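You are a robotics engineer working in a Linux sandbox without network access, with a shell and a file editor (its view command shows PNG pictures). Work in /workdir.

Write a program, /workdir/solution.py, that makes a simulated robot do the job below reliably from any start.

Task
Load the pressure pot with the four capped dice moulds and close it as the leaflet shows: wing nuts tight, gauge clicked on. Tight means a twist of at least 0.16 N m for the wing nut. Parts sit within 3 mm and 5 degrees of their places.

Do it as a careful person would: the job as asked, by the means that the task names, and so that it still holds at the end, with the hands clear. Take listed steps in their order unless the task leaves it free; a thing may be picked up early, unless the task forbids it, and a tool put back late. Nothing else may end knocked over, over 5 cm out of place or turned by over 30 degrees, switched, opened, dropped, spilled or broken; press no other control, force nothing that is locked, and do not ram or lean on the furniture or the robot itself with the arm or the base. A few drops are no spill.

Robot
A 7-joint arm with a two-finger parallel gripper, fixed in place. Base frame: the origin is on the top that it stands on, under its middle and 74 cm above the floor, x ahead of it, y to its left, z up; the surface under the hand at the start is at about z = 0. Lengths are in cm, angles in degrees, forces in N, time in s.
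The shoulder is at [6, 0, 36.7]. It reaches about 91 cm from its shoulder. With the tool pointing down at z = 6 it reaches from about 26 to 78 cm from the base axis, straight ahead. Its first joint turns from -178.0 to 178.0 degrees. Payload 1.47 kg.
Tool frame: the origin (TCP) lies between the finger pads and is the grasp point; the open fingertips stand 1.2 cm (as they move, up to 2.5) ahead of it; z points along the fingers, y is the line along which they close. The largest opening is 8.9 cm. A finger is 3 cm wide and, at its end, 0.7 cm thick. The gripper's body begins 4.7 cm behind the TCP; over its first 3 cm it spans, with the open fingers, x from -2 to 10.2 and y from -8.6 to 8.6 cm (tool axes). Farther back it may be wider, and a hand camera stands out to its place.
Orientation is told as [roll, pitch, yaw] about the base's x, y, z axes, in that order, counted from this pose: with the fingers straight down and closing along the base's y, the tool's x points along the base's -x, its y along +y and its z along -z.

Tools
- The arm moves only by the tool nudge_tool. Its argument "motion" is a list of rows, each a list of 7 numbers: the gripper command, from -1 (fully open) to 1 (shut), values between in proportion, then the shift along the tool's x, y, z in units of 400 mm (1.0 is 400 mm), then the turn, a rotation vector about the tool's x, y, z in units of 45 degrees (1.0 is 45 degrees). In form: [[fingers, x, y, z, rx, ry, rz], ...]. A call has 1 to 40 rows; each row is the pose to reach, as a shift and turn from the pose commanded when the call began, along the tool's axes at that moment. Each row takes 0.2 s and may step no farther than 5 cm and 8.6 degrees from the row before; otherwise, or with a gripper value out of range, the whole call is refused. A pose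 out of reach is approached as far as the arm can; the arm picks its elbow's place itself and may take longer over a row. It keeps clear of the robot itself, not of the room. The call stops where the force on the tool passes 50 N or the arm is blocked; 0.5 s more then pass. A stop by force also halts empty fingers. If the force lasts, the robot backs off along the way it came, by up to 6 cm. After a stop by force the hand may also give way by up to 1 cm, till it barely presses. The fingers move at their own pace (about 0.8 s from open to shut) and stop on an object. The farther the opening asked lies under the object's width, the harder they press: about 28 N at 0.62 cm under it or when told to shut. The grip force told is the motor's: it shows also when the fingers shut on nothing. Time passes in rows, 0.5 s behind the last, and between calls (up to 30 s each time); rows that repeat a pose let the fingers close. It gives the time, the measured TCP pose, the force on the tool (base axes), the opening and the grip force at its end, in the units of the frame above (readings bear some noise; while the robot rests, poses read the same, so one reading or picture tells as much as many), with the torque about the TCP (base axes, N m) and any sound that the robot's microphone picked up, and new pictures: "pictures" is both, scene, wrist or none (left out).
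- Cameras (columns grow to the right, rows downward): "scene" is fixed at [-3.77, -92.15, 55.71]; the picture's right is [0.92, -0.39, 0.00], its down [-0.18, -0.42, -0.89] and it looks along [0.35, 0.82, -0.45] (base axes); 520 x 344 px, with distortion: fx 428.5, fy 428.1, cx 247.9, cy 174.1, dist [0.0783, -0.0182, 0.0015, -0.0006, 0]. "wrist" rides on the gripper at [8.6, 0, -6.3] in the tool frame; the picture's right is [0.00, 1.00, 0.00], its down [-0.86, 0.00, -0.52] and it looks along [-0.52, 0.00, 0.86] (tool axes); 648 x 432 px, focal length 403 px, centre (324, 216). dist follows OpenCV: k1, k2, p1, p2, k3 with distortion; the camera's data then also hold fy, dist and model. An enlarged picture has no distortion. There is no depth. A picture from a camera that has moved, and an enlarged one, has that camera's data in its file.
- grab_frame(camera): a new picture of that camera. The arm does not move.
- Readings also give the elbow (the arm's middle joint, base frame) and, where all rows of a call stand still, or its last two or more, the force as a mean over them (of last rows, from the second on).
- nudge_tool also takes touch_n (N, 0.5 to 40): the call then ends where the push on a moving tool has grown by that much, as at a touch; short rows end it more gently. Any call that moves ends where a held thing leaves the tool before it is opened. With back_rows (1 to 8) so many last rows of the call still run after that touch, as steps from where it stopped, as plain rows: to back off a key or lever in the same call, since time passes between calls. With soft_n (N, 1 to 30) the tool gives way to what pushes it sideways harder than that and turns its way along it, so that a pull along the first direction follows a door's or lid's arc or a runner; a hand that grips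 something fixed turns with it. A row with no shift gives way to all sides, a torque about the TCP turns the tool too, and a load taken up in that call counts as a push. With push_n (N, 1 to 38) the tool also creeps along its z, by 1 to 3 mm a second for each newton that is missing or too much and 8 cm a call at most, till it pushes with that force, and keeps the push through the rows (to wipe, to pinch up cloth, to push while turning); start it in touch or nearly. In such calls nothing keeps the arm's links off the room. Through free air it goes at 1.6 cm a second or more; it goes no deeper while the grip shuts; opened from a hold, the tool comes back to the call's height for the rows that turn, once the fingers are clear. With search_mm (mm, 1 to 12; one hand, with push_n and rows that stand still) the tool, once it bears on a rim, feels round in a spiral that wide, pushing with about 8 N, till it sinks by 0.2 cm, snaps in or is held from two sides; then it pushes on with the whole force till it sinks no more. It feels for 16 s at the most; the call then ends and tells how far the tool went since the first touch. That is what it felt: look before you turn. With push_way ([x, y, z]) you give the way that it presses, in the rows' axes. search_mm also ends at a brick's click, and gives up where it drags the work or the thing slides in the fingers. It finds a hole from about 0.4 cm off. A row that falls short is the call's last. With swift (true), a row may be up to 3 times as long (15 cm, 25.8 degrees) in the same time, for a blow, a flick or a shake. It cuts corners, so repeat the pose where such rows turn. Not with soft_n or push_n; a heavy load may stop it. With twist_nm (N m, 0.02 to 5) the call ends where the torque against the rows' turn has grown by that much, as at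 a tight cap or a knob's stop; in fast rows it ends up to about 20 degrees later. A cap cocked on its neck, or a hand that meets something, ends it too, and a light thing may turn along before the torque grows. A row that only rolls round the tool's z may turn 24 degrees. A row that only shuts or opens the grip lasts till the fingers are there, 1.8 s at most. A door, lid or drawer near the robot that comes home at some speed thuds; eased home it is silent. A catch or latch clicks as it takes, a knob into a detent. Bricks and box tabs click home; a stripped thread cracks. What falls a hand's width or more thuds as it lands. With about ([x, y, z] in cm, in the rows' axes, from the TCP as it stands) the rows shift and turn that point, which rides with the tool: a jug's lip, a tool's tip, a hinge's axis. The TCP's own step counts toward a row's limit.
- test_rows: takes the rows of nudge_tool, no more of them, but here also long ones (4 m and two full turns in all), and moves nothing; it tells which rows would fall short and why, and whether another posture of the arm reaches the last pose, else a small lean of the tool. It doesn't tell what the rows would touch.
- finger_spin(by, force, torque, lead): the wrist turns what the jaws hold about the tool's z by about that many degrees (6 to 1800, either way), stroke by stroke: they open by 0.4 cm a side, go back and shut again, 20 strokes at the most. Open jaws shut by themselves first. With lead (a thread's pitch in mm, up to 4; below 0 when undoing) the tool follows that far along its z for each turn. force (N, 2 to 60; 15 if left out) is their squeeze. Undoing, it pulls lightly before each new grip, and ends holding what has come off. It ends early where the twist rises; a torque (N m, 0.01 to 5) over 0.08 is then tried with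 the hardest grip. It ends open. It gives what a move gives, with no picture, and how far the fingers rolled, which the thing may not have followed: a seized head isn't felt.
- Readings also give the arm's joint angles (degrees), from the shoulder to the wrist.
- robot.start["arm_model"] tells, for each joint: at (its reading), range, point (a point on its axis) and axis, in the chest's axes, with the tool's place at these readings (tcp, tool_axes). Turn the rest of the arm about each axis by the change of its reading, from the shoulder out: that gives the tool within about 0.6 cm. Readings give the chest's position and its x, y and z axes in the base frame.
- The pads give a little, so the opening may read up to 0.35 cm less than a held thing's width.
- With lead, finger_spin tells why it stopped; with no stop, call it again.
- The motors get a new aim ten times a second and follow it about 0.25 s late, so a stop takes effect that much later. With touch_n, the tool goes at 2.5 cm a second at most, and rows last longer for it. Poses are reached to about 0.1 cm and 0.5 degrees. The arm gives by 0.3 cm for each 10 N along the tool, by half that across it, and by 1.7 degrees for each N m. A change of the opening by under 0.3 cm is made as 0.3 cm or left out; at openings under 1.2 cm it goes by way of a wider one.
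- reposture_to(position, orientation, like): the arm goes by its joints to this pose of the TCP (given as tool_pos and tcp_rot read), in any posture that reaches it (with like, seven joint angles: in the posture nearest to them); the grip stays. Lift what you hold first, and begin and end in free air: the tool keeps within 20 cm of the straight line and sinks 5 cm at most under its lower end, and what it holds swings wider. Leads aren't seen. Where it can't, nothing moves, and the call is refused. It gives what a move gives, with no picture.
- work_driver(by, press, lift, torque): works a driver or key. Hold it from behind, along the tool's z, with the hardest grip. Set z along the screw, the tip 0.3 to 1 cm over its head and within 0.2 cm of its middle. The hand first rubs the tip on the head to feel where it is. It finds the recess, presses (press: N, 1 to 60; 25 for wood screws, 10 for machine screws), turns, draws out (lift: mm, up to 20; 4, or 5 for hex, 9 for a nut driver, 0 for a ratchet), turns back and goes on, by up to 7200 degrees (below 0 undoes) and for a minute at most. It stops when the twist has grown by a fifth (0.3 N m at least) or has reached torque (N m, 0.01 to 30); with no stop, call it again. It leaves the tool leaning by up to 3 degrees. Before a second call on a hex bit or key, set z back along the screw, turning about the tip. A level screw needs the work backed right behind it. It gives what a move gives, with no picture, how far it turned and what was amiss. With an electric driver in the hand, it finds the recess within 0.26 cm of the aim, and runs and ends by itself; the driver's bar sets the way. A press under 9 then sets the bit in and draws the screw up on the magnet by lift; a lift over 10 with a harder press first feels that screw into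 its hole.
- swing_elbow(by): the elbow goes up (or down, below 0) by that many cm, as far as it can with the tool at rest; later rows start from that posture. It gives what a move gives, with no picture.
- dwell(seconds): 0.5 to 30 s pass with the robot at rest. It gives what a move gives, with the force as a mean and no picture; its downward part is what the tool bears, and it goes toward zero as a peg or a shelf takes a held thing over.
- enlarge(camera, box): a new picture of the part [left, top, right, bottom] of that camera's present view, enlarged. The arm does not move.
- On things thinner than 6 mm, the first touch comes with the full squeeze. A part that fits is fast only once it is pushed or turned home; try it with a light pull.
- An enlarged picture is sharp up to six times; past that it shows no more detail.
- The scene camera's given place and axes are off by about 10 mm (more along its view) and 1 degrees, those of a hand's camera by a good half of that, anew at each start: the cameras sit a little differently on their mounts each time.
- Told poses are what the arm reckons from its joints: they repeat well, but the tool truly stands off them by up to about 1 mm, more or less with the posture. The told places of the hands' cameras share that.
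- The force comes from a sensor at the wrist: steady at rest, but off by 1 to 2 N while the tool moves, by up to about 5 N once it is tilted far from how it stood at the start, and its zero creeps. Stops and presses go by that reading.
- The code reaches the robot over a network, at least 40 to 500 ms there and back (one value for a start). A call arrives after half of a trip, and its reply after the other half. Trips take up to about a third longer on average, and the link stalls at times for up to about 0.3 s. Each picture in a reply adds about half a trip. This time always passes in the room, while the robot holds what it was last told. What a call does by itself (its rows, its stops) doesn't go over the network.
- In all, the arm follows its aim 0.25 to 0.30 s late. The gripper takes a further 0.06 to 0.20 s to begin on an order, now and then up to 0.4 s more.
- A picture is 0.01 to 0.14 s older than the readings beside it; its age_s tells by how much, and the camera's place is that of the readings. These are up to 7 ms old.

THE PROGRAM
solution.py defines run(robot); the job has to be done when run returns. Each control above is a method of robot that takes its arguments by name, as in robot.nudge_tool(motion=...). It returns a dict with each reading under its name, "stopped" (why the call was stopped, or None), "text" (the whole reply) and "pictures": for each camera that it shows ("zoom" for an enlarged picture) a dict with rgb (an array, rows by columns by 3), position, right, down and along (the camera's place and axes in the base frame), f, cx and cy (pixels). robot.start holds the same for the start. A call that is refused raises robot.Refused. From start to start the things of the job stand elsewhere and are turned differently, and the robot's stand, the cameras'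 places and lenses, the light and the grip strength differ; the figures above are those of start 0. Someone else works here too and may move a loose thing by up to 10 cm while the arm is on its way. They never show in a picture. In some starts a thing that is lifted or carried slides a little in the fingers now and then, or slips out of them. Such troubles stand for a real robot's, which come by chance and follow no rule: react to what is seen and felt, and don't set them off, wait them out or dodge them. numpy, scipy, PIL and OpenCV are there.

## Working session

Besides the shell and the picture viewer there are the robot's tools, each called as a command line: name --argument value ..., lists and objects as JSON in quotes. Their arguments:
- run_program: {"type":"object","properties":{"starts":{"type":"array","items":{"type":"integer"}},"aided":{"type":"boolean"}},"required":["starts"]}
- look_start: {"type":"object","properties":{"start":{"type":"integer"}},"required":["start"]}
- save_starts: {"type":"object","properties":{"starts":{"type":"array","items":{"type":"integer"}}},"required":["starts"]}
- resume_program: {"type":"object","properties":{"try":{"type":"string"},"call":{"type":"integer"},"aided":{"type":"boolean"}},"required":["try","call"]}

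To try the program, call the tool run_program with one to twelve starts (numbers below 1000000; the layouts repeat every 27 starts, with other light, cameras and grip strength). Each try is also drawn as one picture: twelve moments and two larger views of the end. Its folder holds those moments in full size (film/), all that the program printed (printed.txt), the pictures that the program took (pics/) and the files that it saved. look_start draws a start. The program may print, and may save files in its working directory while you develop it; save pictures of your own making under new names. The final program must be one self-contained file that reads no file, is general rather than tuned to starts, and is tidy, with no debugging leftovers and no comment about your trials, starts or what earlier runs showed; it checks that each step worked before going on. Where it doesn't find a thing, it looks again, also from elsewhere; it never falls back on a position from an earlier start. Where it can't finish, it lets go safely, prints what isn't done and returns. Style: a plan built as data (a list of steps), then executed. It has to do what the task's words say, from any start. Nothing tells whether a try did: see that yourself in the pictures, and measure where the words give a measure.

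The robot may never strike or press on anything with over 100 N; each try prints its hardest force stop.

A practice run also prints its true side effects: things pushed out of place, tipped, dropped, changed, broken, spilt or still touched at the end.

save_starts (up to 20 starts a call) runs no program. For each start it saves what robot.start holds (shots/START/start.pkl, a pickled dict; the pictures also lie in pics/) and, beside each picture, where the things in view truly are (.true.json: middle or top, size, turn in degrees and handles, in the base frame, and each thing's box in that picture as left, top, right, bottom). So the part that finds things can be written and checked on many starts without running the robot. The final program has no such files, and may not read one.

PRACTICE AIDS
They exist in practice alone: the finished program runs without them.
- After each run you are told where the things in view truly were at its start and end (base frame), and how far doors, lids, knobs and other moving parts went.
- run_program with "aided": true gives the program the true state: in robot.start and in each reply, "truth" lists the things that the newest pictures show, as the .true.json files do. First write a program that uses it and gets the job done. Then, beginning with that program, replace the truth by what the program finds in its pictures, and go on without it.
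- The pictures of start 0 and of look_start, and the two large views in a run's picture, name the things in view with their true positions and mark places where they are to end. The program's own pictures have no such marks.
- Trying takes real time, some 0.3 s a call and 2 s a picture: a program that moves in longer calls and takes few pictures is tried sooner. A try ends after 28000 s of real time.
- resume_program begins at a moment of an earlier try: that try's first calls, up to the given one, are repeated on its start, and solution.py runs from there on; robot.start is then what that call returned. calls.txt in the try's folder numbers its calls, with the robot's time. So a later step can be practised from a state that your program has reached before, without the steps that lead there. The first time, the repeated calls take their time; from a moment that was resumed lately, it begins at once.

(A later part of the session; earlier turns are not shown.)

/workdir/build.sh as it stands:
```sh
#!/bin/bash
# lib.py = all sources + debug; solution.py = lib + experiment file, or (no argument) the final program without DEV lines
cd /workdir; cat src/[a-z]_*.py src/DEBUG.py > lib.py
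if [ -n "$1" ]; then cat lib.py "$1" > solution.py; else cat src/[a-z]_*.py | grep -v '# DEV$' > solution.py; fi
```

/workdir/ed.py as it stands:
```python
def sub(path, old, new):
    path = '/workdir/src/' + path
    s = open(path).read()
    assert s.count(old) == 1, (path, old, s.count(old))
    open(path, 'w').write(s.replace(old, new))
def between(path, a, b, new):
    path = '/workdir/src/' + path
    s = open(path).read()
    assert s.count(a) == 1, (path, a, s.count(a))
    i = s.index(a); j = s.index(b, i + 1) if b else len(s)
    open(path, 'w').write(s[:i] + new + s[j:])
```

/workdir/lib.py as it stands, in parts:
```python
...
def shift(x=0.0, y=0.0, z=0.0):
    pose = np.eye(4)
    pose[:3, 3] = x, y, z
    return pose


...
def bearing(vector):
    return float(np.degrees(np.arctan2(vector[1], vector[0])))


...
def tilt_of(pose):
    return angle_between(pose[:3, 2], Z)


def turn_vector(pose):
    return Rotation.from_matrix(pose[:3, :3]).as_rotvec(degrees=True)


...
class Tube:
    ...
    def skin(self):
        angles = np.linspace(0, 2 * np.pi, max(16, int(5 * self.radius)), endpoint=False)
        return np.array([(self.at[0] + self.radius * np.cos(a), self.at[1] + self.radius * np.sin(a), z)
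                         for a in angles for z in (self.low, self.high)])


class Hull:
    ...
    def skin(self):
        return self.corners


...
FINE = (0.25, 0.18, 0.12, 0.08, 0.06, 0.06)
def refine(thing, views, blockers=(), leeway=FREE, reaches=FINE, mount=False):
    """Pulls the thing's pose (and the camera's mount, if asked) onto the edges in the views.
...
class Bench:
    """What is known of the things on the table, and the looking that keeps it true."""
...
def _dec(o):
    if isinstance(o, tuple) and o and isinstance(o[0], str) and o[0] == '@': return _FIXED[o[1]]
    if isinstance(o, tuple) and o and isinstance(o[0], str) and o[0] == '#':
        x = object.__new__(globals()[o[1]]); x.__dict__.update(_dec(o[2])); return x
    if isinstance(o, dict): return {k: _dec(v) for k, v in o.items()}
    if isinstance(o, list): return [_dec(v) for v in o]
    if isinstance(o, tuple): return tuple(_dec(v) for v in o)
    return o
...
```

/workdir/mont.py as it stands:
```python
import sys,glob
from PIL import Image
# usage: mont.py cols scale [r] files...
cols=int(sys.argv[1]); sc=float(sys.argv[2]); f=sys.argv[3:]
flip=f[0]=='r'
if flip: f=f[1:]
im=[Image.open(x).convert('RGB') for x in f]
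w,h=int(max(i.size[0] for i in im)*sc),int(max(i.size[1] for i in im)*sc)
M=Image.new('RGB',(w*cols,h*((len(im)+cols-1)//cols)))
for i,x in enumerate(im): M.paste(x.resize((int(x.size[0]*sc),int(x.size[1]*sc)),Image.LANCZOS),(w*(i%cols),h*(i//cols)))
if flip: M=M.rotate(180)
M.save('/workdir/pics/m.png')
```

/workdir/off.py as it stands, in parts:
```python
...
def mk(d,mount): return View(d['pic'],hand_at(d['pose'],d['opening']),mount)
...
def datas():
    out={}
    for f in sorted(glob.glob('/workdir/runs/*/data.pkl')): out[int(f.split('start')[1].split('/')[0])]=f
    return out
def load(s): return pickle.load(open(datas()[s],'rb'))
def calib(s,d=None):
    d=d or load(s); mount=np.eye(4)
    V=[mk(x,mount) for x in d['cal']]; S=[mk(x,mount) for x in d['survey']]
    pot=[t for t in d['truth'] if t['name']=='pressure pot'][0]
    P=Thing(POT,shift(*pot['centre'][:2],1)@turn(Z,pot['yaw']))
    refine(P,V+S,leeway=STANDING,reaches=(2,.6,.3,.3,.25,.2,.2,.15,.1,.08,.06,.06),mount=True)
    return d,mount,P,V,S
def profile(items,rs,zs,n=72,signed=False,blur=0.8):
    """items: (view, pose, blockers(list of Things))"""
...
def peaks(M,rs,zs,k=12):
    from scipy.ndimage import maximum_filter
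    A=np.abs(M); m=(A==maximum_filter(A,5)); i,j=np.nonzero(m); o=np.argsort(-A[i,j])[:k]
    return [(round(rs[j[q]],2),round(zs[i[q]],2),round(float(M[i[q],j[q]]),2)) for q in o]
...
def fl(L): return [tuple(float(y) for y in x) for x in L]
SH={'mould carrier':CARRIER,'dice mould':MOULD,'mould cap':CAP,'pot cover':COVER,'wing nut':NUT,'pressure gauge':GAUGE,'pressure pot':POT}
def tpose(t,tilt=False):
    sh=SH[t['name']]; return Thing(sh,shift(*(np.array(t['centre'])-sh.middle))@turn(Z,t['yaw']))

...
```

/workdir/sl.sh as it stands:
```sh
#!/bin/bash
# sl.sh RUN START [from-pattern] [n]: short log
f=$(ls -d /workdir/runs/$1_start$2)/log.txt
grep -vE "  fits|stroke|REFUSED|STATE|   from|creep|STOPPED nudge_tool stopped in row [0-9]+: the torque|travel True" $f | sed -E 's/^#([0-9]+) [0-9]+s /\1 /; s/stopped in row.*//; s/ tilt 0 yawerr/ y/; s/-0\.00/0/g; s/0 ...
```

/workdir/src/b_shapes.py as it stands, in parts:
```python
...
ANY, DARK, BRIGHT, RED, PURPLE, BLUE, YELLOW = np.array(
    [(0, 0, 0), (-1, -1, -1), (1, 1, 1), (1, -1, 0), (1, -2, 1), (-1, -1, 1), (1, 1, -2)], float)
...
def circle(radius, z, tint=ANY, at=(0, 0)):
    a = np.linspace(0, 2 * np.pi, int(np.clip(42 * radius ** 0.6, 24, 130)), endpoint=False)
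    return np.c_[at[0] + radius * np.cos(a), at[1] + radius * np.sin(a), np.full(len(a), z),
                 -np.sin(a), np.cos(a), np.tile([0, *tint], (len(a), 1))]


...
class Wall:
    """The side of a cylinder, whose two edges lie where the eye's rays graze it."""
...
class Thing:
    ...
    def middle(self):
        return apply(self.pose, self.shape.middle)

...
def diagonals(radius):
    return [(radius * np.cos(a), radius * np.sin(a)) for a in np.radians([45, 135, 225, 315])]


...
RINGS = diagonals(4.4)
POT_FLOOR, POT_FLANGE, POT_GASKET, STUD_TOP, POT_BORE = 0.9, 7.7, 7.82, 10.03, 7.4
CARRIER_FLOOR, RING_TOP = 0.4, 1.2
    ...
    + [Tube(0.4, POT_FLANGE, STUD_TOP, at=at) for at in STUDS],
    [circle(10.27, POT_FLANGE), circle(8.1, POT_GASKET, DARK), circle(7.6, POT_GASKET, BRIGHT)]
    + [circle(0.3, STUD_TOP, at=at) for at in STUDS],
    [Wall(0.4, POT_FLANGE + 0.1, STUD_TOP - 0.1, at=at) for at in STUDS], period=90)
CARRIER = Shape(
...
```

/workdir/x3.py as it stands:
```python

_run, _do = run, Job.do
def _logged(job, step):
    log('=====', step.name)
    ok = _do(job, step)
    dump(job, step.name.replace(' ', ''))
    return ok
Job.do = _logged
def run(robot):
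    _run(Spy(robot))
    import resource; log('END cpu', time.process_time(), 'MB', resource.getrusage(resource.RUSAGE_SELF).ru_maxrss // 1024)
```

View /workdir/pics/m.png

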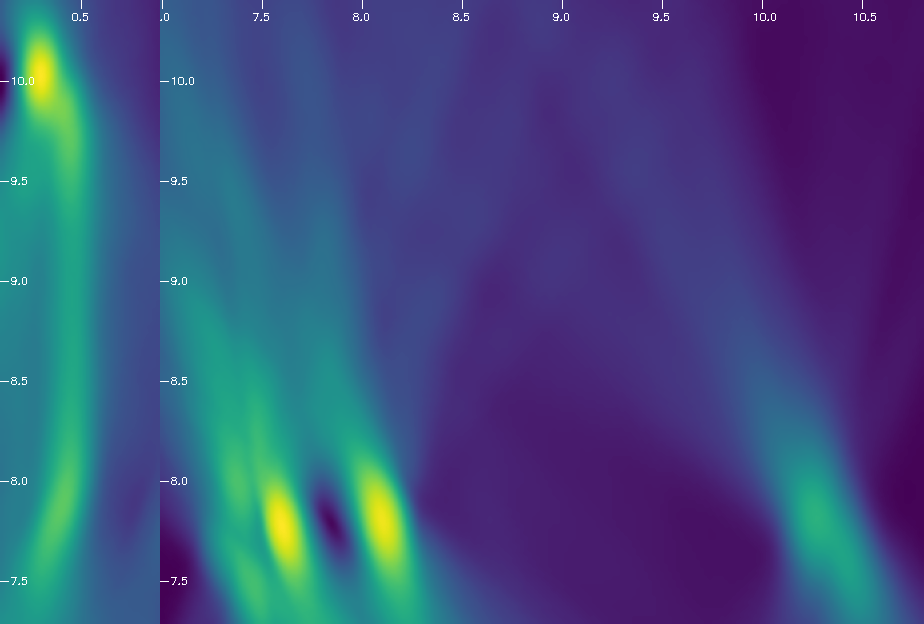

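```bash
cd /workdir && cat > t23.py <<'E'
from off import *
d=load(0)
seen=set()
for t in d['truth']:
    if t['name'] not in seen: seen.add(t['name']); print({k:v for k,v in t.items() if k!='box'})
E
python t23.py; ./sl.sh 027 5 "= cover" 90 200
```

```text
{'name': 'mould carrier', 'centre': [22.5, 21.0, 4.2], 'size': [14.3, 14.3, 6.4], 'yaw': -90.0, 'tilt': 0, 'foot_top_z': [1.0, 7.4]}
{'name': 'dice mould', 'centre': [18.5, 39.5, 2.5], 'size': [4.0, 4.0, 3.0], 'yaw': 90.0, 'tilt': 0, 'foot_top_z': [1.0, 4.0]}
{'name': 'mould cap', 'centre': [37.5, 39.5, 1.9], 'size': [4.0, 4.0, 1.8], 'yaw': 90.0, 'tilt': 0, 'foot_top_z': [1.0, 2.8]}
{'name': 'pot cover', 'centre': [42.8, -37.9, 3.5], 'size': [20.6, 20.6, 4.9], 'yaw': 91.0, 'tilt': 0, 'foot_top_z': [1.0, 5.9]}
{'name': 'wing nut', 'centre': [9.1, -14.2, 1.1], 'size': [4.0, 1.7, 2.2], 'yaw': 66.0, 'tilt': 0, 'foot_top_z': [0.0, 2.2]}
{'name': 'pressure gauge', 'centre': [33.6, -17.0, 2.9], 'size': [4.4, 4.4, 3.8], 'yaw': 106.0, 'tilt': 0, 'foot_top_z': [1.0, 4.8]}
{'name': 'pressure pot', 'centre': [26.5, 0.0, 6.0], 'size': [20.6, 20.6, 9.9], 'yaw': -90.0, 'tilt': 0, 'foot_top_z': [1.0, 10.9]}
{'name': 'pot leaflet', 'centre': [59.4, 3.4, 13.3], 'size': [42.0, 19.3, 26.5], 'yaw': -89.0, 'tilt': 0, 'foot_top_z': [0.0, 26.5]}
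511 ===== cover
518 inspect cover 2 [35.08 -22.41 3.45] tilt 0 score .58 | err [.08 .09 -.05] y -.36
526 hover [-.08 -.14 0] .63 | err [0 -.05 -.05] y -.03
532 grip 2.81 23.50 [.38 -.13 1.09] [-.09 .02 .08]
533 gripped [-.10 -.05 -.09] [-.22 .16 -.06] .66 | err [0 .04 -.05] y -.20
542 in hand [-.01 -.01 -.01] [-.06 -.14 0] .63 | err [0 .04 0] y -.10
548 down [0 0] [.02 .06 -.04] [-.50 -.54 4.37]
559 check cover [0 .10 .10] [.29 -.10 -.30] .55 | err [.12 .05 .06] y -.50
559 ===== wing nut 1
567 inspect wing nut 2 [17.11 -33.45 2.10] tilt 0 score .69 | err [.01 .05 0] y -.31
573 hover [.09 .10 0] .80 | err [.10 .14 0] y -.25
578 grip 1.68 21.20 [-.33 -.31 .49] [0 0 0]
579 gripped [0 -.01 -.19] [-.05 1.39 -.03] .83 | err [.06 .06 0] y .10
589 in hand [0 -.03 .03] [-.03 .14 0] .81 | err [-.01 -.02 -.01] y .70
590 base [-.21 .15 0] .69 | err [-.17 .20 -.05] y -.20
596 down [0 0] [.04 -.02 -.12] [-2.37 -3.97 3.91]
602 down [-.10 -.15] [.02 -.09 .32] [2.08 2.48 .29]
604 down [-.10 -.15] [-.02 -.13 -.05] [3.12 1.68 .06]
606 down [-.10 -.15] [-.04 -.11 -.10] [1.75 .47 2.28]
612 down [.10 -.15] [.08 -.10 .48] [-1.48 -.17 3.17]
618 down [0 -.20] [-.02 -.13 -.11] [-2.92 4.60 4.19]
623 pull True [0 0 0] [-.40 -.50 .50]
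660 check wing nut 1 [.19 -.18 .09] [-.51 -.82 -22.73] .81 | err [.01 .08 .11] y .07
660 ===== wing nut 2
668 inspect wing nut 2 [8.86 -16.15 1.10] tilt 0 score .69 | err [-.04 .05 0] y .51
668 REGRASP 4.00 130 0
675 hover [.09 -.14 0] .87 | err [.05 -.09 0] y .32
681 grip 4.00 27.70 [-3.18 -.29 2.25] [-.02 -.06 .01]
682 gripped [-.13 0 .07] [-.08 -.27 .07] .90 | err [.09 -.08 .01] y .69
691 in hand [-.09 .02 -.03] [-.02 .31 .02] .91 | err [.11 -.01 0] tilt 1 yawerr .13
702 inspect wing nut 2 [24.10 -28.67 2.10] tilt 0 score .73 | err [.10 .03 0] y .15
709 hover [-.08 -.10 0] .73 | err [.02 -.08 0] y .41
715 grip 1.68 19.60 [-.45 -.10 .82] [-.02 -.08 .04]
716 gripped [-.07 -.01 -.16] [.06 2.33 -.05] .78 | err [0 .01 0] tilt 1 yawerr .30
728 in hand [.01 -.02 -.02] [.05 .08 .06] .85 | err [-.04 .04 -.04] tilt 1 yawerr -.40
729 base [.25 -.17 0] .69 | err [.19 -.02 -.05] y 1.80
735 down [0 0] [.07 .07 .34] [3.00 -.86 1.25]
737 down [0 0] [.04 .03 -.12] [3.90 .45 3.33]
743 down [.20 .05] [.19 .01 .33] [-2.58 .38 .77]
745 down [.20 .05] [.11 .04 -.10] [-3.52 -1.71 4.41]
751 down [.05 -.15] [.07 -.06 .50] [.62 1.58 3.52]
757 down [.05 .15] [.09 .07 -.06] [1.87 -3.13 4.27]
762 pull True [-.02 -.02 .04] [2.50 -1.70 .30]
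799 check wing nut 2 [.04 .33 .13] [.33 -.43 28.93] .80 | err [0 .01 .15] y -.27
799 ===== wing nut 3
807 inspect wing nut 2 [22.13 -5.21 2.10] tilt 0 score .66 | err [.03 -.01 0] y -.56
807 REGRASP 4.00 180 0
815 hover [-.04 -.06 0] .79 | err [0 -.07 0] y -.39
818 grip 4.00 27.20 [-.77 -.13 .73] [.02 .04 .03]
819 gripped [-.11 .07 .13] [-.01 1.72 .02] .11 | err [-.02 .01 0] y -.50
829 in hand [.07 -.09 -.27] [.01 -1.92 0] .80 | err [.04 .02 -.03] tilt 1 yawerr .10
829 SLID | err [-.03 -.07 .24] tilt 1 yawerr .10
841 inspect wing nut 2 [36.18 -13.59 2.20] tilt 2.43 score .66 | err [-.02 .01 .10] y .21
850 hover [-.03 -.11 0] .73 | err [-.05 -.10 0] y .48
855 grip 1.68 22.70 [-.68 -.10 .13] [-.05 -.01 -.04]
856 gripped [-.17 .01 -.09] [-.04 3.59 .03] .71 | err [.05 .01 0] y .60
866 in hand [.02 0 -.07] [-.08 -1.78 0] .84 | err [-.04 -.03 -.04] y -.10
867 base [-.12 .04 0] .32 | err [-.19 .19 -.05] y 1.80
868 anchor [0 -.23 0] .61 | err [.04 -.07 -.03] y 1.50
874 down [0 0] [.03 -.03 .56] [-.03 .96 3.05]
880 down [0 .15] [-.04 .16 .58] [-.87 -.67 3.70]
886 down [-.15 .05] [-.21 .06 .57] [-.74 -.83 3.67]
891 down [-.20 -.10] [-.19 -.06 .58] [-.86 -.82 3.29]
897 down [-.30 -.15] [-.30 -.14 .55] [-.59 -.99 3.59]
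903 down [-.40 -.25] [-.29 -.29 .58] [.09 .96 2.56]
908 down [-.45 -.15] [-.48 -.12 .56] [-1.01 -.59 3.61]
913 down [-.55 -.30] [-.55 -.27 .55] [-.59 -.68 3.37]
919 down [-.55 -.40] [-.58 -.33 .58] [-.59 -.75 3.44]
924 down [-.55 -.50] [-.52 -.50 .57] [-.69 -.68 3.55]
930 down [-.55 -.50] [-.62 -.46 .55] [-.74 -.63 3.36]
936 down [-.50 -.55] [-.52 -.56 .57] [-.72 -.81 3.27]
941 down [-.50 -.55] [-.52 -.55 .57] [-1.02 -.67 3.79]
947 down [-.55 -.50] [-.59 -.46 .57] [-.66 -.86 3.57]
953 down [-.50 -.55] [-.48 -.55 .57] [-1.04 -.89 3.36]
959 down [-.55 -.50] [-.52 -.49 .55] [-.75 -.78 3.87]
960 TROUBLE wing nut 3 it does not go in
968 in hand [.01 -.03 -.02] [-.08 -3.26 -.01] .82 | err [-.04 -.03 -.01] tilt 1 yawerr -.10
968 SLID | err [-.04 -.06 0] tilt 1 yawerr -.10
979 inspect wing nut 2 [36.11 28.37 2.26] tilt 1.16 score .63 | err [.01 -.03 .16] y -.18
987 hover [-.12 .04 0] .73 | err [-.11 0 0] y -.11
991 grip 1.68 20.40 [-.68 .25 .45] [.03 -.03 -.07]
992 gripped [-.22 -.01 -.01] [.04 4.23 -.04] .73 | err [0 -.03 0] y .20
1007 in hand [.08 -.01 -.10] [-.03 -3.04 .02] .84 | err [.03 -.03 .02] y .70
1007 SLID | err [.10 -.03 .11] y .68
1008 base [.01 -.29 0] .36 | err [-.06 -.14 -.05] y 1.80
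1013 down [0 0] [.04 -.01 .58] [1.80 -1.54 2.62]
1019 down [.15 -.10] [.17 -.11 -.02] [-.78 -2.73 3.68]
1025 down [.10 -.25] [.16 -.10 -.02] [.63 2.38 2.48]
1031 down [0 -.25] [.05 -.20 .60] [2.20 1.11 2.67]
1037 down [.25 .05] [.24 .01 .57] [-1.60 -2.48 3.24]
```

```bash
cd /workdir && python - <<'E'
from ed import *
sub('b_shapes.py','0.9, 7.7, 7.82, 10.03, 7.4','0.9, 7.7, 7.82, 9.9, 7.4')
sub('b_shapes.py','circle(8.1, POT_GASKET, DARK), circle(7.6, POT_GASKET, BRIGHT)','circle(8.1, POT_FLANGE, DARK), circle(7.6, POT_FLANGE, BRIGHT)')
sub('b_shapes.py','Wall(0.4, POT_FLANGE + 0.1, STUD_TOP - 0.1, at=at)','Wall(0.43, POT_FLANGE + 0.3, STUD_TOP - 0.2, at=at)')
E
./build.sh x3.py; cat > t22.py <<'E'
from off import *
import collections
A=np.arange; items=[]; E=collections.defaultdict(list)
for s in list(datas()):
    d,mount,P,V,S=calib(s)
    t=[t for t in d['truth'] if t['name']=='pressure pot'][0]
    print(s,P.pose[:2,3]-t['centre'][:2],round(bearing(P.pose[:3,0])-t['yaw'],2),round(P.score,2),mount[:3,3],turn_vector(mount),len(V))
    items+=[(v,P.pose) for v in V]
    for t,g in d['nuts']+d['round']:
        if t['tilt']>1 or t['name'] not in SH: continue
        th=tpose(t); th.pose[2,3]=round(th.pose[2,3]); m=th.middle.copy()
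        refine(th,[mk(x,mount) for x in g],reaches=(.4,*FINE))
        if th.score>.45: E[t['name']].append(np.r_[th.middle-m,tilt_of(th.pose),th.score])
for k,v in E.items(): print(k,len(v),np.mean(v,0),np.median(v,0),np.std(v,0))
for R in A(8.95,9.11,.05):
    studs=[(v,p@shift(*at),[]) for v,p in items for at in diagonals(R)]
    rs,zs=A(.1,.7,.02),A(9.4,10.4,.02); print(round(R,2),fl(peaks(profile(studs,rs,zs,24),rs,zs,3)))
rs,zs=A(7,10.8,.02),A(7.3,8.4,.02); M=profile([(v,p,[]) for v,p in items],rs,zs); print(fl(peaks(M,rs,zs,5)))
E
time python t22.py
```

```text
0 [0.   0.09] -0.04 0.77 [-0.38  0.16  0.58] [-0.13 -0.64  0.13] 6
10 [-0.04 -0.01] 0.05 0.83 [-0.13  0.01  0.9 ] [-0.1   0.03 -0.45] 6
11 [-0.04  0.07] 0.05 0.82 [-0.41  0.28  0.52] [-0.13 -0.29  0.32] 6
14 [0.08 0.09] 0.03 0.8 [-0.34  0.13 -0.59] [0.45 0.38 0.11] 6
15 [-0.03 -0.03] 0.04 0.81 [-0.12  0.04  0.65] [ 0.67 -0.26 -0.05] 6
2 [ 0.03 -0.02] -0.02 0.76 [ 1.13  0.2  -0.04] [0.25 0.02 0.21] 6
23 [-0.01 -0.08] -0.14 0.77 [ 0.27 -0.11  0.39] [ 0.33 -0.22 -0.26] 6
26 [-0.05 -0.06] -0.01 0.82 [ 0.32  0.22 -1.45] [-0.2   0.18  0.24] 6
4 [ 0.   -0.11] 0.02 0.82 [ 1.29  0.22 -0.68] [ 0.31 -0.1  -0.51] 6
5 [0.03 0.02] -0.04 0.82 [-0.81 -0.51  1.07] [0.19 0.31 0.23] 6
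8 [ 0.02 -0.01] -0.06 0.81 [-0.23 -0.16  0.12] [ 0.04 -0.21  0.36] 6
wing nut 36 [ 0.01 -0.01  0.01  0.96  0.74] [ 0.01 -0.01  0.01  0.86  0.75] [0.05 0.07 0.04 0.52 0.04]
8.95 [(0.3, 9.98, 1.82), (0.2, 9.46, 1.33)]
9.0 [(0.3, 9.94, 1.95)]
9.05 [(0.3, 9.9, 1.96)]
9.1 [(0.3, 9.84, 1.87)]
[(7.6, 7.7, 2.99), (8.1, 7.72, 2.95), (7.4, 7.92, 2.35), (7.48, 7.4, 2.24), (10.26, 7.74, 2.1)]
real	0m56.184s
user	0m50.435s
sys	0m8.477s
```

```bash
cd /workdir && for s in 3 4 5 8 11; do echo "== $s"; grep -B4 "check wing nut" runs/027_start$s/log.txt | grep -E "creep" | sed -E 's/^#([0-9]+) [0-9]+s +creep //' | awk '{printf "%s ", $1} END {print ""}'; done; grep -A32 "pull True" runs/027_start5/log.txt | head -40 | cut -c1-150; cat runs/027_start5/printed.txt | tail -30 | cut -c1-300
```

```text
== 3
0.11 0.12 0.41 0.10 0.40 0.31 0.54 0.13 -0.02 0.64 0.05 0.00 0.56 
== 4
0.03 -0.18 0.41 0.01 -0.04 0.54 -0.10 0.34 0.46 0.00 0.34 0.40 0.82 
== 5
0.10 -0.02 0.67 0.03 -0.02 0.52 0.04 -0.04 0.49 0.06 0.02 0.56 
== 8
0.07 0.03 0.53 -0.01 -0.02 0.60 0.04 0.02 0.45 -0.07 0.27 0.55 
== 11
0.04 -0.00 0.41 0.11 0.34 0.59 0.10 0.06 0.71 0.01 0.03 0.45 
#623 1032s pull True [0.00 0.00 0.00] [-0.40 -0.50 0.50]
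#626 1044s stroke 2 180.30 [32.84 3.40 12.87] [2.21 -5.10 -3.53] -0.03 1.60
#628 1056s stroke 3 180.40 [32.80 3.40 12.84] [2.81 -5.20 -3.83] 0.01 1.60
#630 1068s stroke 4 180.10 [32.80 3.41 12.76] [2.41 -4.80 -3.83] 0.01 1.60
#632 1080s stroke 5 179.80 [32.80 3.39 12.70] [1.61 -4.60 -3.13] 0.03 1.60
#634 1090s stroke 6 180.60 [32.77 3.38 12.66] [2.71 -5.10 -3.83] 0.03 1.60
#636 1102s stroke 7 180.30 [32.74 3.35 12.58] [0.01 -3.00 -2.03] -0.00 1.60
#638 1112s stroke 8 180.50 [32.79 3.35 12.56] [1.61 -4.70 -3.23] -0.04 1.60
#640 1124s stroke 9 180.40 [32.75 3.36 12.44] [-0.49 -1.40 -1.73] 0.03 1.60
#642 1137s stroke 10 180.20 [32.79 3.34 12.39] [2.91 -4.20 -3.73] -0.00 1.60
#644 1151s stroke 11 180.40 [32.78 3.30 12.41] [2.21 -4.60 -3.83] 0.03 1.60
#646 1165s STOPPED nudge_tool stopped in row 6: the torque grew by the amount asked; the commanded pose is now the measured one
#646 1165s stroke 12 96.10 [32.79 3.30 12.28] [1.71 -5.10 -2.43] 0.02 1.68
#647 1168s   creep 0.10 1.68 -114.40
#648 1174s STOPPED nudge_tool stopped in row 12: the torque grew by the amount asked; the commanded pose is now the measured one
#648 1174s   creep -0.02 1.60 -133.80
#649 1176s   creep 0.67 1.63 -135.80
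#660 1190s check wing nut 1 [0.19 -0.18 0.09] [-0.51 -0.82 -22.73] 0.81 | err [0.01 0.08 0.11] tilt 0 yawerr 0.07
#660 1190s STATE wingnut1 clock 1114.70
#660 1190s ===== wing nut 2
#668 1200s   fits [0.71] [0.69] [1]
#668 1200s inspect wing nut 2 [8.86 -16.15 1.10] tilt 0.00 score 0.69 | err [-0.04 0.05 0.00] tilt 0 yawerr 0.51
#668 1211s REGRASP 4.00 130.00 0.00
#675 1226s hover [0.09 -0.14 -0.00] 0.87 | err [0.05 -0.09 -0.00] tilt 0 yawerr 0.32
#681 1234s grip 4.00 27.70 [-3.18 -0.29 2.25] [-0.02 -0.06 0.01]
#682 1236s gripped [-0.13 0.00 0.07] [-0.08 -0.27 0.07] 0.90 | err [0.09 -0.08 0.01] tilt 0 yawerr 0.69
#688 1247s   travel True 4 [8, 46, -46, 122, 1, 65, 138] [25, -29, 10]
#691 1250s in hand [-0.09 0.02 -0.03] [-0.02 0.31 0.02] 0.91 | err [0.11 -0.01 -0.00] tilt 1 yawerr 0.13
#702 1268s   fits [0.74] [0.73] [0]
#702 1268s inspect wing nut 2 [24.10 -28.67 2.10] tilt 0.00 score 0.73 | err [0.10 0.03 0.00] tilt 0 yawerr 0.15
#709 1280s hover [-0.08 -0.10 0.00] 0.73 | err [0.02 -0.08 0.00] tilt 0 yawerr 0.41
#715 1288s grip 1.68 19.60 [-0.45 -0.10 0.82] [-0.02 -0.08 0.04]
#716 1289s gripped [-0.07 -0.01 -0.16] [0.06 2.33 -0.05] 0.78 | err [-0.00 0.01 0.00] tilt 1 yawerr 0.30
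--
#762 1414s pull True [-0.02 -0.02 0.04] [2.50 -1.70 0.30]
#765 1428s stroke 2 180.60 [20.56 16.54 12.93] [3.03 3.19 -3.72] 0.03 1.60
#767 1441s stroke 3 180.00 [20.43 16.48 12.92] [-1.77 0.09 -3.22] 0.02 1.60
#769 1453s stroke 4 180.20 [20.45 16.48 12.80] [0.73 -1.11 -3.62] 0.04 1.60
#771 1465s stroke 5 180.30 [20.37 16.46 12.87] [-1.37 0.99 -3.82] -0.02 1.60
#773 1477s stroke 6 180.40 [20.43 16.50 12.67] [-1.27 1.09 -3.92] -0.02 1.60
wing nut 3: it does not go in
The pot is loaded and closed.
```

```bash
cd /workdir && for s in 8 11 3 4; do echo "== $s"; ./sl.sh 027 $s "= gauge" 24 170; done
```

```text
== 8
1017 ===== gauge
1027 inspect gauge 2 [37.13 -22.73 2.99] tilt .97 score .77 | err [-.07 .07 .09] y -112.00
1035 hover [-.09 -.06 0] .76 | err [-.16 .02 0] y 0
1040 grip 4.35 19.80 [.72 -.89 -.31] [-.02 .03 .02]
1041 gripped [-.01 .02 -.15] [.02 .71 0] .68 | err [-.08 .04 0] y -.10
1058 in hand [-.01 0 .02] [-.02 -.02 0] .76 | err [-.03 -.03 -.05] y -.30
1059 base [-.05 .15 0] .76 | err [.02 0 -.03] y -.30
1065 down [0 0] [.05 0 -.04] [-1.31 .94 12.67]
1071 down [-.10 .10] [-.05 .05 0] [2.25 -1.19 9.31]
1077 down [.05 .10] [.06 .04 -.01] [-2.30 -2.57 4.30]
1078 click [-3.60 -2.40 12.40] [.01 -.04 -.76] None None
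1081 pull False [.01 .04 .58] [-1.60 -2.10 -2.40]
1087 SOUND heard: snap
1087 press [.30 -.70 .60] [.02 -.08 -.06] snap 
1088 TROUBLE gauge it has not snapped in
1097 check gauge [-.03 -.17 .11] [.05 -1.09 .10] .75 | err [-.01 .02 .13] y -3.20
1105 hover [.04 .01 0] .82 | err [.01 .01 .13] y -3.20
1111 grip 4.41 22.10 [.75 .05 -.40] [-.09 .03 .05]
1112 gripped [-.04 .02 -.02] [.02 .76 0] .74 | err [0 .03 .13] y -3.20
1113 click [-.60 2.60 16.60] [0 -.03 -.57] None None
1116 pull True [0 0 0] [1.10 -.30 -.50]
1128 check gauge [0 -.18 .13] [.02 -1.44 .03] .72 | err [-.02 .01 .15] y -3.27
1128 END cpu 153.38 MB 266
== 11
987 ===== gauge
997 inspect gauge 2 [41.62 -12.98 2.90] tilt 0 score .64 | err [.02 -.08 0] y 101.00
1004 hover [.02 .03 0] .77 | err [.04 -.05 0] y 0
1010 grip 4.36 19.50 [-.17 .03 .70] [.08 0 .03]
1011 gripped [-.07 -.01 -.09] [-.02 .17 0] .57 | err [.01 -.04 0] y -.20
1020 in hand [.03 -.03 -.04] [-.06 .31 0] .77 | err [.03 -.04 -.05] y .30
1021 base [-.10 .02 0] .75 | err [.02 -.05 -.03] y -.44
1027 down [0 0] [.05 -.06 .02] [-1.64 1.33 10.52]
1033 down [-.10 .05] [-.02 .01 .01] [.87 -.28 3.67]
1034 click [-.40 .70 14.30] [.08 -.05 -.72] None None
1037 pull False [-.02 .07 .63] [-.10 -.40 -.30]
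1043 SOUND heard: snap
1043 press [-.70 0 2.00] [-.02 -.02 -.05] snap 
1044 TROUBLE gauge it has not snapped in
1053 check gauge [-.05 .04 .19] [1.82 -.29 -.24] .71 | err [.10 -.01 .20] y -2.69
1061 hover [-.16 -.01 0] .82 | err [0 -.02 .20] y -2.69
1064 grip 4.40 19.90 [-.50 .01 1.08] [.01 0 .06]
1065 gripped [-.07 .01 .06] [-.03 .80 0] .74 | err [0 -.02 .20] y -2.60
1066 click [-3.40 1.00 16.30] [.02 -.04 -.64] None None
1069 pull True [0 .01 0] [-.10 .30 .70]
1079 check gauge [.02 -.12 .15] [-.38 -1.37 -.23] .72 | err [.01 -.04 .17] y -2.66
1079 END cpu 149.00 MB 269
== 3
1246 ===== gauge
1253 inspect gauge 2 [38.40 -28.89 2.90] tilt 0 score .66 | err [.10 -.09 0] y 115.00
1259 hover [-.11 .04 0] .79 | err [-.01 -.04 0] y -1.00
1262 grip 4.39 27.80 [.84 1.16 2.00] [.04 -.01 -.01]
1263 gripped [-.02 -.04 -.15] [-.08 .60 0] .74 | err [.02 -.02 0] y -1.20
1272 in hand [-.04 -.03 -.02] [-.08 .08 0] .71 | err [.03 -.02 .01] y -1.10
1273 base [-.10 -.07 0] .64 | err [-.07 -.10 -.03] y -.19
1278 down [0 0] [.01 .01 .02] [-.25 .19 3.58]
1279 SOUND heard: snap
1279 click [-2.10 3.40 24.30] [.02 -.05 -.53] snap None
1282 pull True [.01 0 0] [1.00 1.10 1.80]
1294 check gauge [.12 -.02 .12] [-.36 -1.09 -.09] .70 | err [.01 -.11 .14] y -1.28
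1294 END cpu 202.36 MB 272
== 4
1162 ===== gauge
1174 inspect gauge 2 [42.32 -.96 2.90] tilt 0 score .67 | err [.12 -.06 0] y 112.00
1181 hover [-.12 -.10 0] .81 | err [0 -.16 0] y 1.00
1184 grip 4.39 27.10 [-.42 .55 .75] [.01 -.04 .02]
1185 gripped [-.01 -.03 -.14] [-.01 .50 0] .76 | err [.08 -.13 0] y 1.00
1194 in hand [-.02 .01 .01] [-.01 .17 0] .78 | err [0 -.09 0] y 1.20
1195 base [-.01 .02 0] .66 | err [.01 -.19 -.03] y .01
1201 down [0 0] [.06 0 0] [-1.10 1.05 9.72]
1206 down [-.10 .10] [-.05 .05 0] [2.76 -.20 3.68]
1212 down [.05 .15] [.03 .06 -.01] [-.53 .20 4.14]
1213 SOUND heard: snap
1213 click [-5.30 .10 23.40] [-.04 -.06 -.48] snap None
1216 pull True [0 0 0] [-.90 .10 .70]
1226 check gauge [.05 -.07 .20] [-.72 -1.77 .09] .71 | err [-.03 -.20 .22] y 1.11
1226 END cpu 176.56 MB 269
```

```bash
cd /workdir && ls runs/027_start7 | head -40; ls runs/027_start7/pics | tail -6; cat > t24.py <<'E'
from off import *
import lib
def state(run,name):
    s=lib._dec(pickle.load(open(f'/workdir/runs/{run}/state_{name}.pkl','rb')))
    class A: pass
    arm=A(); arm.mount=s['mount']; b=Bench(arm,{}); b.__dict__.update(s['bench']); return s,b
if __name__=='__main__':
  for run,name in (('027_start7','wingnut4'),('027_start2','wingnut4'),('027_start2','wingnut3'),('027_start6','cap4')):
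    try: s,b=state(run,name)
    except Exception as e: print(run,name,e); continue
    for t in b.loose: print(run,name,t.shape.name,t.middle,'tilt',round(tilt_of(t.pose)),'x',t.pose[:3,0],'y',t.pose[:3,1],'z',t.pose[:3,2],'low',t.skin[:,2].min().round(2),t.doubt)
E
python t24.py; ./sl.sh 027 2 "= wing nut" 150 150 | grep -E "=====|inspect|REGR|TROUB|SLIP|SLID|gripped"
```

```text
calls.txt
film
film.png
log.txt
pics
printed.txt
solution.py
state_cap1.pkl
state_cap2.pkl
state_cap3.pkl
state_cap4.pkl
state_carrier.pkl
state_cover.pkl
state_mould1.pkl
state_mould2.pkl
state_mould3.pkl
state_mould4.pkl
state_wingnut1.pkl
state_wingnut2.pkl
state_wingnut3.pkl
state_wingnut4.pkl
978_zoom.json
978_zoom.png
985_zoom.json
985_zoom.png
999_zoom.json
999_zoom.png
027_start7 wingnut4 gauge [ 35.2  -16.32   2.9 ] tilt 0 x [1. 0. 0.] y [-0.  1. -0.] z [-0.  0.  1.] low 1.0 0.3
027_start7 wingnut4 wing nut [ 18.33 -33.46   1.85] tilt 89 x [-0.18  0.94  0.3 ] y [ 0.04 -0.29  0.95] z [0.98 0.18 0.02] low 1.0 0.0
027_start2 wingnut4 gauge [43.72 -8.49  2.9 ] tilt 0 x [ 1. -0. -0.] y [ 0.  1. -0.] z [0. 0. 1.] low 1.0 0.3
027_start2 wingnut4 wing nut [ 22.18 -47.66   1.77] tilt 93 x [-0.19 -0.93 -0.31] y [-0.11 -0.29  0.95] z [-0.98  0.21 -0.04] low 0.92 0.0
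027_start2 wingnut3 gauge [43.78 -8.52  2.9 ] tilt 0 x [ 1.  0. -0.] y [-0.  1. -0.] z [0. 0. 1.] low 1.0 0.3
027_start2 wingnut3 wing nut [ 19.8 -55.8   2.1] tilt 0 x [1. 0. 0.] y [0. 1. 0.] z [0. 0. 1.] low 1.0 0.6
027_start6 cap4 cover [ 39.09 -49.48   3.45] tilt 0 x [-0.86 -0.5  -0.  ] y [ 0.5  -0.86 -0.  ] z [ 0. -0.  1.] low 1.0 0.3
027_start6 cap4 gauge [ 27.29 -27.1    2.9 ] tilt 0 x [1. 0. 0.] y [-0.  1. -0.] z [-0.  0.  1.] low 1.0 0.3
027_start6 cap4 wing nut [ 11.8 -52.4   2.1] tilt 0 x [1. 0. 0.] y [0. 1. 0.] z [0. 0. 1.] low 1.0 0.6
027_start6 cap4 wing nut [ 15.4 -31.4   2.1] tilt 0 x [1. 0. 0.] y [0. 1. 0.] z [0. 0. 1.] low 1.0 0.6
027_start6 cap4 wing nut [  9.  -23.6   2.1] tilt 0 x [1. 0. 0.] y [0. 1. 0.] z [0. 0. 1.] low 1.0 0.6
027_start6 cap4 wing nut [  8.8 -36.8   2.1] tilt 0 x [1. 0. 0.] y [0. 1. 0.] z [0. 0. 1.] low 1.0 0.6
027_start6 cap4 wing nut [22.8 65.   2.1] tilt 0 x [1. 0. 0.] y [0. 1. 0.] z [0. 0. 1.] low 1.0 0.6
027_start6 cap4 cap [48.46 20.36  1.44] tilt 25 x [ 0.91  0.   -0.41] y [-0.02  1.   -0.04] z [0.41 0.05 0.91] low 0.05 0.0
590 ===== wing nut 1
599 inspect wing nut 2 [15.23 -30.25 2.26] tilt 1.16 score .63 | err [.23 .05 .16] y -.10
607 TROUBLE wing nut 1 it is no longer where it was
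615 inspect wing nut 2 [15.03 -30.29 2.10] tilt 0 score .60 | err [.03 .01 0] y .64
615 REGRASP 4.00 180 0
627 gripped [-.03 -.09 -.06] [.08 -.70 -.09] .74 | err [.02 -.08 0] tilt 1 yawerr .20
651 inspect wing nut 2 [22.60 -30.87 2.10] tilt 0 score .76 | err [.10 -.07 0] y .15
661 gripped [.04 -.06 -.17] [0 .64 -.07] .74 | err [.07 -.05 0] y 0
742 ===== wing nut 2
752 inspect wing nut 2 [9.43 -30.26 1.10] tilt 0 score .76 | err [.13 -.06 0] y .67
767 gripped [-.53 -.14 .40] [.10 7.42 .18] .67 | err [.18 -.04 0] y .50
850 ===== wing nut 3
858 inspect wing nut 2 [11.55 -43.83 1.26] tilt .62 score .71 | err [.25 .07 .16] y .03
858 REGRASP 4.00 180 0
873 gripped [.04 -.09 -.11] [.06 1.12 -.06] .77 | err [.22 .01 0] y -.30
890 inspect wing nut 2 [16.56 -44.37 2.12] tilt .52 score .64 | err [.16 -.07 .02] y .05
902 gripped [-.03 -.06 -.14] [.04 .39 -.01] .73 | err [.10 -.05 0] y -.10
968 ===== wing nut 4
978 inspect wing nut 2 [19.50 -56.54 .85] tilt 119.73 score .69 | err [.20 .06 .15] tilt 121 yawerr 1.74
978 REGRASP 4.00 60 50
993 gripped [-.04 -.06 -.04] [-.01 -.30 0] .78 | err [.08 .05 .02] tilt 118 yawerr -1.06
1004 SLID | err [.11 .04 -.16] tilt 50 yawerr .13
1018 inspect wing nut 2 [21.82 -48.38 1.79] tilt 121.71 score .74 | err [.02 .02 .09] tilt 121 yawerr .12
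1018 REGRASP 4.00 60 50
1028 gripped [-.07 -.04 .05] [-.03 -.70 .04] .74 | err [.03 .04 .13] tilt 120 yawerr 1.21
1049 inspect wing nut 2 [23.41 -48.75 1.86] tilt 120.13 score .73 | err [.11 .05 .16] tilt 121 yawerr .28
1049 REGRASP 4.00 60 50
1064 gripped [-.22 -.05 .06] [0 .12 -.03] .74 | err [.21 .01 .16] tilt 119 yawerr .22
1079 SLID | err [.10 -.05 -.11] tilt 45 yawerr -.98
1093 inspect wing nut 2 [21.68 -46.89 1.87] tilt 121.39 score .73 | err [.08 -.09 .17] tilt 121 yawerr -.08
1093 REGRASP 4.00 60 50
1108 TROUBLE wing nut 4 the jaws did not close on it
1116 inspect wing nut 2 [22.24 -47.73 1.76] tilt 89.46 score .62 | err [.24 -.13 -.04] tilt 90 yawerr -4.63
1116 TROUBLE wing nut 4 there is no way to grasp it
1123 inspect wing nut 2 [22.20 -47.69 1.80] tilt 88.07 score .65 | err [.20 -.09 0] tilt 90 yawerr -3.69
1123 TROUBLE wing nut 4 there is no way to grasp it
1178 inspect wing nut 2 [22.13 -47.61 1.77] tilt 88.33 score .74 | err [.13 -.01 -.03] tilt 90 yawerr -1.09
1178 TROUBLE wing nut 4 there is no way to grasp it
1188 inspect wing nut 2 [22.20 -47.61 1.81] tilt 92.98 score .78 | err [.20 -.01 .01] tilt 90 yawerr -.11
1188 TROUBLE wing nut 4 there is no way to grasp it
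1196 inspect wing nut 2 [22.19 -47.60 1.80] tilt 89.95 score .73 | err [.19 0 0] tilt 90 yawerr -2.24
1196 TROUBLE wing nut 4 there is no way to grasp it
1244 inspect wing nut 2 [22.18 -47.63 1.74] tilt 89.95 score .74 | err [.18 -.03 -.06] tilt 90 yawerr -2.19
1244 TROUBLE wing nut 4 there is no way to grasp it
1251 inspect wing nut 2 [22.18 -47.66 1.77] tilt 92.56 score .70 | err [.18 -.06 -.03] tilt 90 yawerr -.35
1251 TROUBLE wing nut 4 there is no way to grasp it
```

```bash
cd /workdir && cat > t25.py <<'E'
import json,glob,numpy as np
for s in range(27):
    T={}
    for f in glob.glob(f'shots/{s}/pics/*.true.json')+glob.glob(f'shots/{s}/*.true.json'):
        j=json.load(open(f)); j=j if isinstance(j,list) else j.get('things',j)
        for t in j: T[(t['name'],tuple(t['centre']))]=t
    pot=[t for t in T.values() if t['name']=='pressure pot']; 
    if not pot: print(s,'no pot'); continue
    pot=pot[0]; a=np.radians(pot['yaw']+90); R=np.array([[np.cos(a),np.sin(a)],[-np.sin(a),np.cos(a)]])
    rel=lambda t:(R@(np.array(t['centre'][:2])-pot['centre'][:2])).round(1).tolist()
    print(s,pot['centre'][:2],[(rel(t),t['yaw']-pot['yaw']) for t in T.values() if 'leaflet' in t['name']],[(t['name'][:9],rel(t),t['centre'][2],t['tilt']) for t in T.values() if t['tilt']>4 and 'leaf' not in t['name']])
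E
python t25.py; grep -n "inspect cap" runs/027_start6/log.txt | tail -3
```

```text
0 [26.5, 0.0] [] []
1 [26.5, -20.0] [] []
2 [26.5, -10.0] [] [('wing nut', [-7.2, -46.6], 0.7, 121)]
3 no pot
4 [26.5, -10.0] [([32.6, -1.2], 2.0)] [('mould cap', [14.1, 44.8], 1.5, 41)]
5 [26.5, 10.0] [] []
6 [26.5, -10.0] [] [('mould cap', [22.0, 30.3], 1.3, 25), ('wing nut', [-14.8, -42.1], 1.2, 10)]
7 no pot
8 [25.8, -11.7] [([32.6, -1.9], 1.0)] [('mould cap', [8.2, 45.5], 1.1, 9)]
9 no pot
10 [26.5, 10.0] [([33.0, -1.7], 0.0)] [('mould cap', [6.6, 45.5], 1.1, 9)]
11 [26.5, -10.0] [([32.3, -0.2], 1.0)] [('wing nut', [-13.8, -44.5], 1.5, 49)]
12 [26.5, -10.0] [] [('mould cap', [11.8, 45.2], 1.4, 29)]
13 [26.5, -10.0] [] []
14 [26.5, -10.0] [([32.0, 0.0], 0.0)] [('mould cap', [21.8, 29.3], 1.4, 26), ('wing nut', [-15.0, -25.4], 1.2, 8), ('wing nut', [-14.8, -35.4], 1.3, 19)]
15 [26.5, -10.0] [([32.6, 0.4], 1.0)] [('mould cap', [19.3, 45.0], 1.4, 33), ('dice moul', [9.6, 45.7], 2.0, 19), ('wing nut', [-16.3, -19.8], 0.7, 121), ('wing nut', [-15.7, -12.6], 0.8, 90)]
16 no pot
17 no pot
18 [26.5, -10.0] [([32.2, -0.2], 0.0)] []
19 no pot
20 no pot
21 [26.5, -10.0] [([32.0, 0.0], 0.0)] []
22 no pot
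23 [26.5, 10.0] [([32.9, -2.5], 0.0)] []
24 no pot
25 [26.5, -10.0] [] [('mould cap', [5.8, 45.5], 1.1, 9), ('wing nut', [-15.8, -38.3], 0.8, 90)]
26 [26.5, 20.0] [([32.6, -0.2], 2.0)] [('wing nut', [-3.1, -45.9], 0.7, 121)]
196:#595 1116s inspect cap 2 [48.42 20.34 1.36] tilt 24.76 score 0.85 | err [-0.08 0.04 0.06] tilt 25 yawerr -0.00
201:#648 1251s inspect cap 2 [48.47 20.33 1.37] tilt 24.89 score 0.73 | err [-0.03 0.03 0.07] tilt 25 yawerr 0.00
204:#657 1309s inspect cap 2 [48.46 20.36 1.44] tilt 24.54 score 0.78 | err [-0.04 0.06 0.14] tilt 25 yawerr 0.00
```

```bash
cd /workdir && ls runs/027_start6/pics | grep png | tail -22 | tr '\n' ' '; python - <<'E'
import json,glob
for s in (4,14,15,26):
    for f in glob.glob(f'/workdir/shots/{s}/pics/*.true.json'):
        j=json.load(open(f)); j=j if isinstance(j,list) else j.get('things',j)
        for t in j:
            if 'leaf' in t['name']: print(s,t)
E
L=$(ls runs/027_start6/pics/*.png | sort -V | tail -22); python mont.py 4 0.5 $(echo $L | cut -d' ' -f1-16)
```

```text
620_zoom.png 625_zoom.png 629_zoom.png 635_zoom.png 640_zoom.png 646_zoom.png 654_wrist.png 658_wrist.png 661_wrist.png 665_wrist.png 668_wrist.png 671_wrist.png 674_wrist.png 677_wrist.png 680_wrist.png 684_wrist.png 687_wrist.png 690_wrist.png 695_zoom.png 701_zoom.png 705_zoom.png 710_zoom.png 4 {'name': 'pot leaflet', 'centre': [59.1, -11.2, 13.3], 'size': [42.0, 19.3, 26.5], 'yaw': -88.0, 'tilt': 0, 'foot_top_z': [0.0, 26.5], 'box': [0, 109, 325, 432]}
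4 {'name': 'pot leaflet', 'centre': [59.1, -11.2, 13.3], 'size': [42.0, 19.3, 26.5], 'yaw': -88.0, 'tilt': 0, 'foot_top_z': [0.0, 26.5], 'box': [145, 94, 267, 207]}
14 {'name': 'pot leaflet', 'centre': [58.5, -10.0, 13.3], 'size': [42.0, 19.3, 26.5], 'yaw': -90.0, 'tilt': 0, 'foot_top_z': [0.0, 26.5], 'box': [0, 145, 451, 432]}
14 {'name': 'pot leaflet', 'centre': [58.5, -10.0, 13.3], 'size': [42.0, 19.3, 26.5], 'yaw': -90.0, 'tilt': 0, 'foot_top_z': [0.0, 26.5], 'box': [268, 87, 388, 216]}
15 {'name': 'pot leaflet', 'centre': [59.1, -9.6, 13.3], 'size': [42.0, 19.3, 26.5], 'yaw': -89.0, 'tilt': 0, 'foot_top_z': [0.0, 26.5], 'box': [336, 168, 648, 432]}
15 {'name': 'pot leaflet', 'centre': [59.1, -9.6, 13.3], 'size': [42.0, 19.3, 26.5], 'yaw': -89.0, 'tilt': 0, 'foot_top_z': [0.0, 26.5], 'box': [251, 71, 401, 208]}
26 {'name': 'pot leaflet', 'centre': [59.1, 19.8, 13.3], 'size': [42.0, 19.3, 26.5], 'yaw': -88.0, 'tilt': 0, 'foot_top_z': [0.0, 26.5], 'box': [180, 164, 645, 432]}
26 {'name': 'pot leaflet', 'centre': [59.1, 19.8, 13.3], 'size': [42.0, 19.3, 26.5], 'yaw': -88.0, 'tilt': 0, 'foot_top_z': [0.0, 26.5], 'box': [212, 77, 351, 218]}
```

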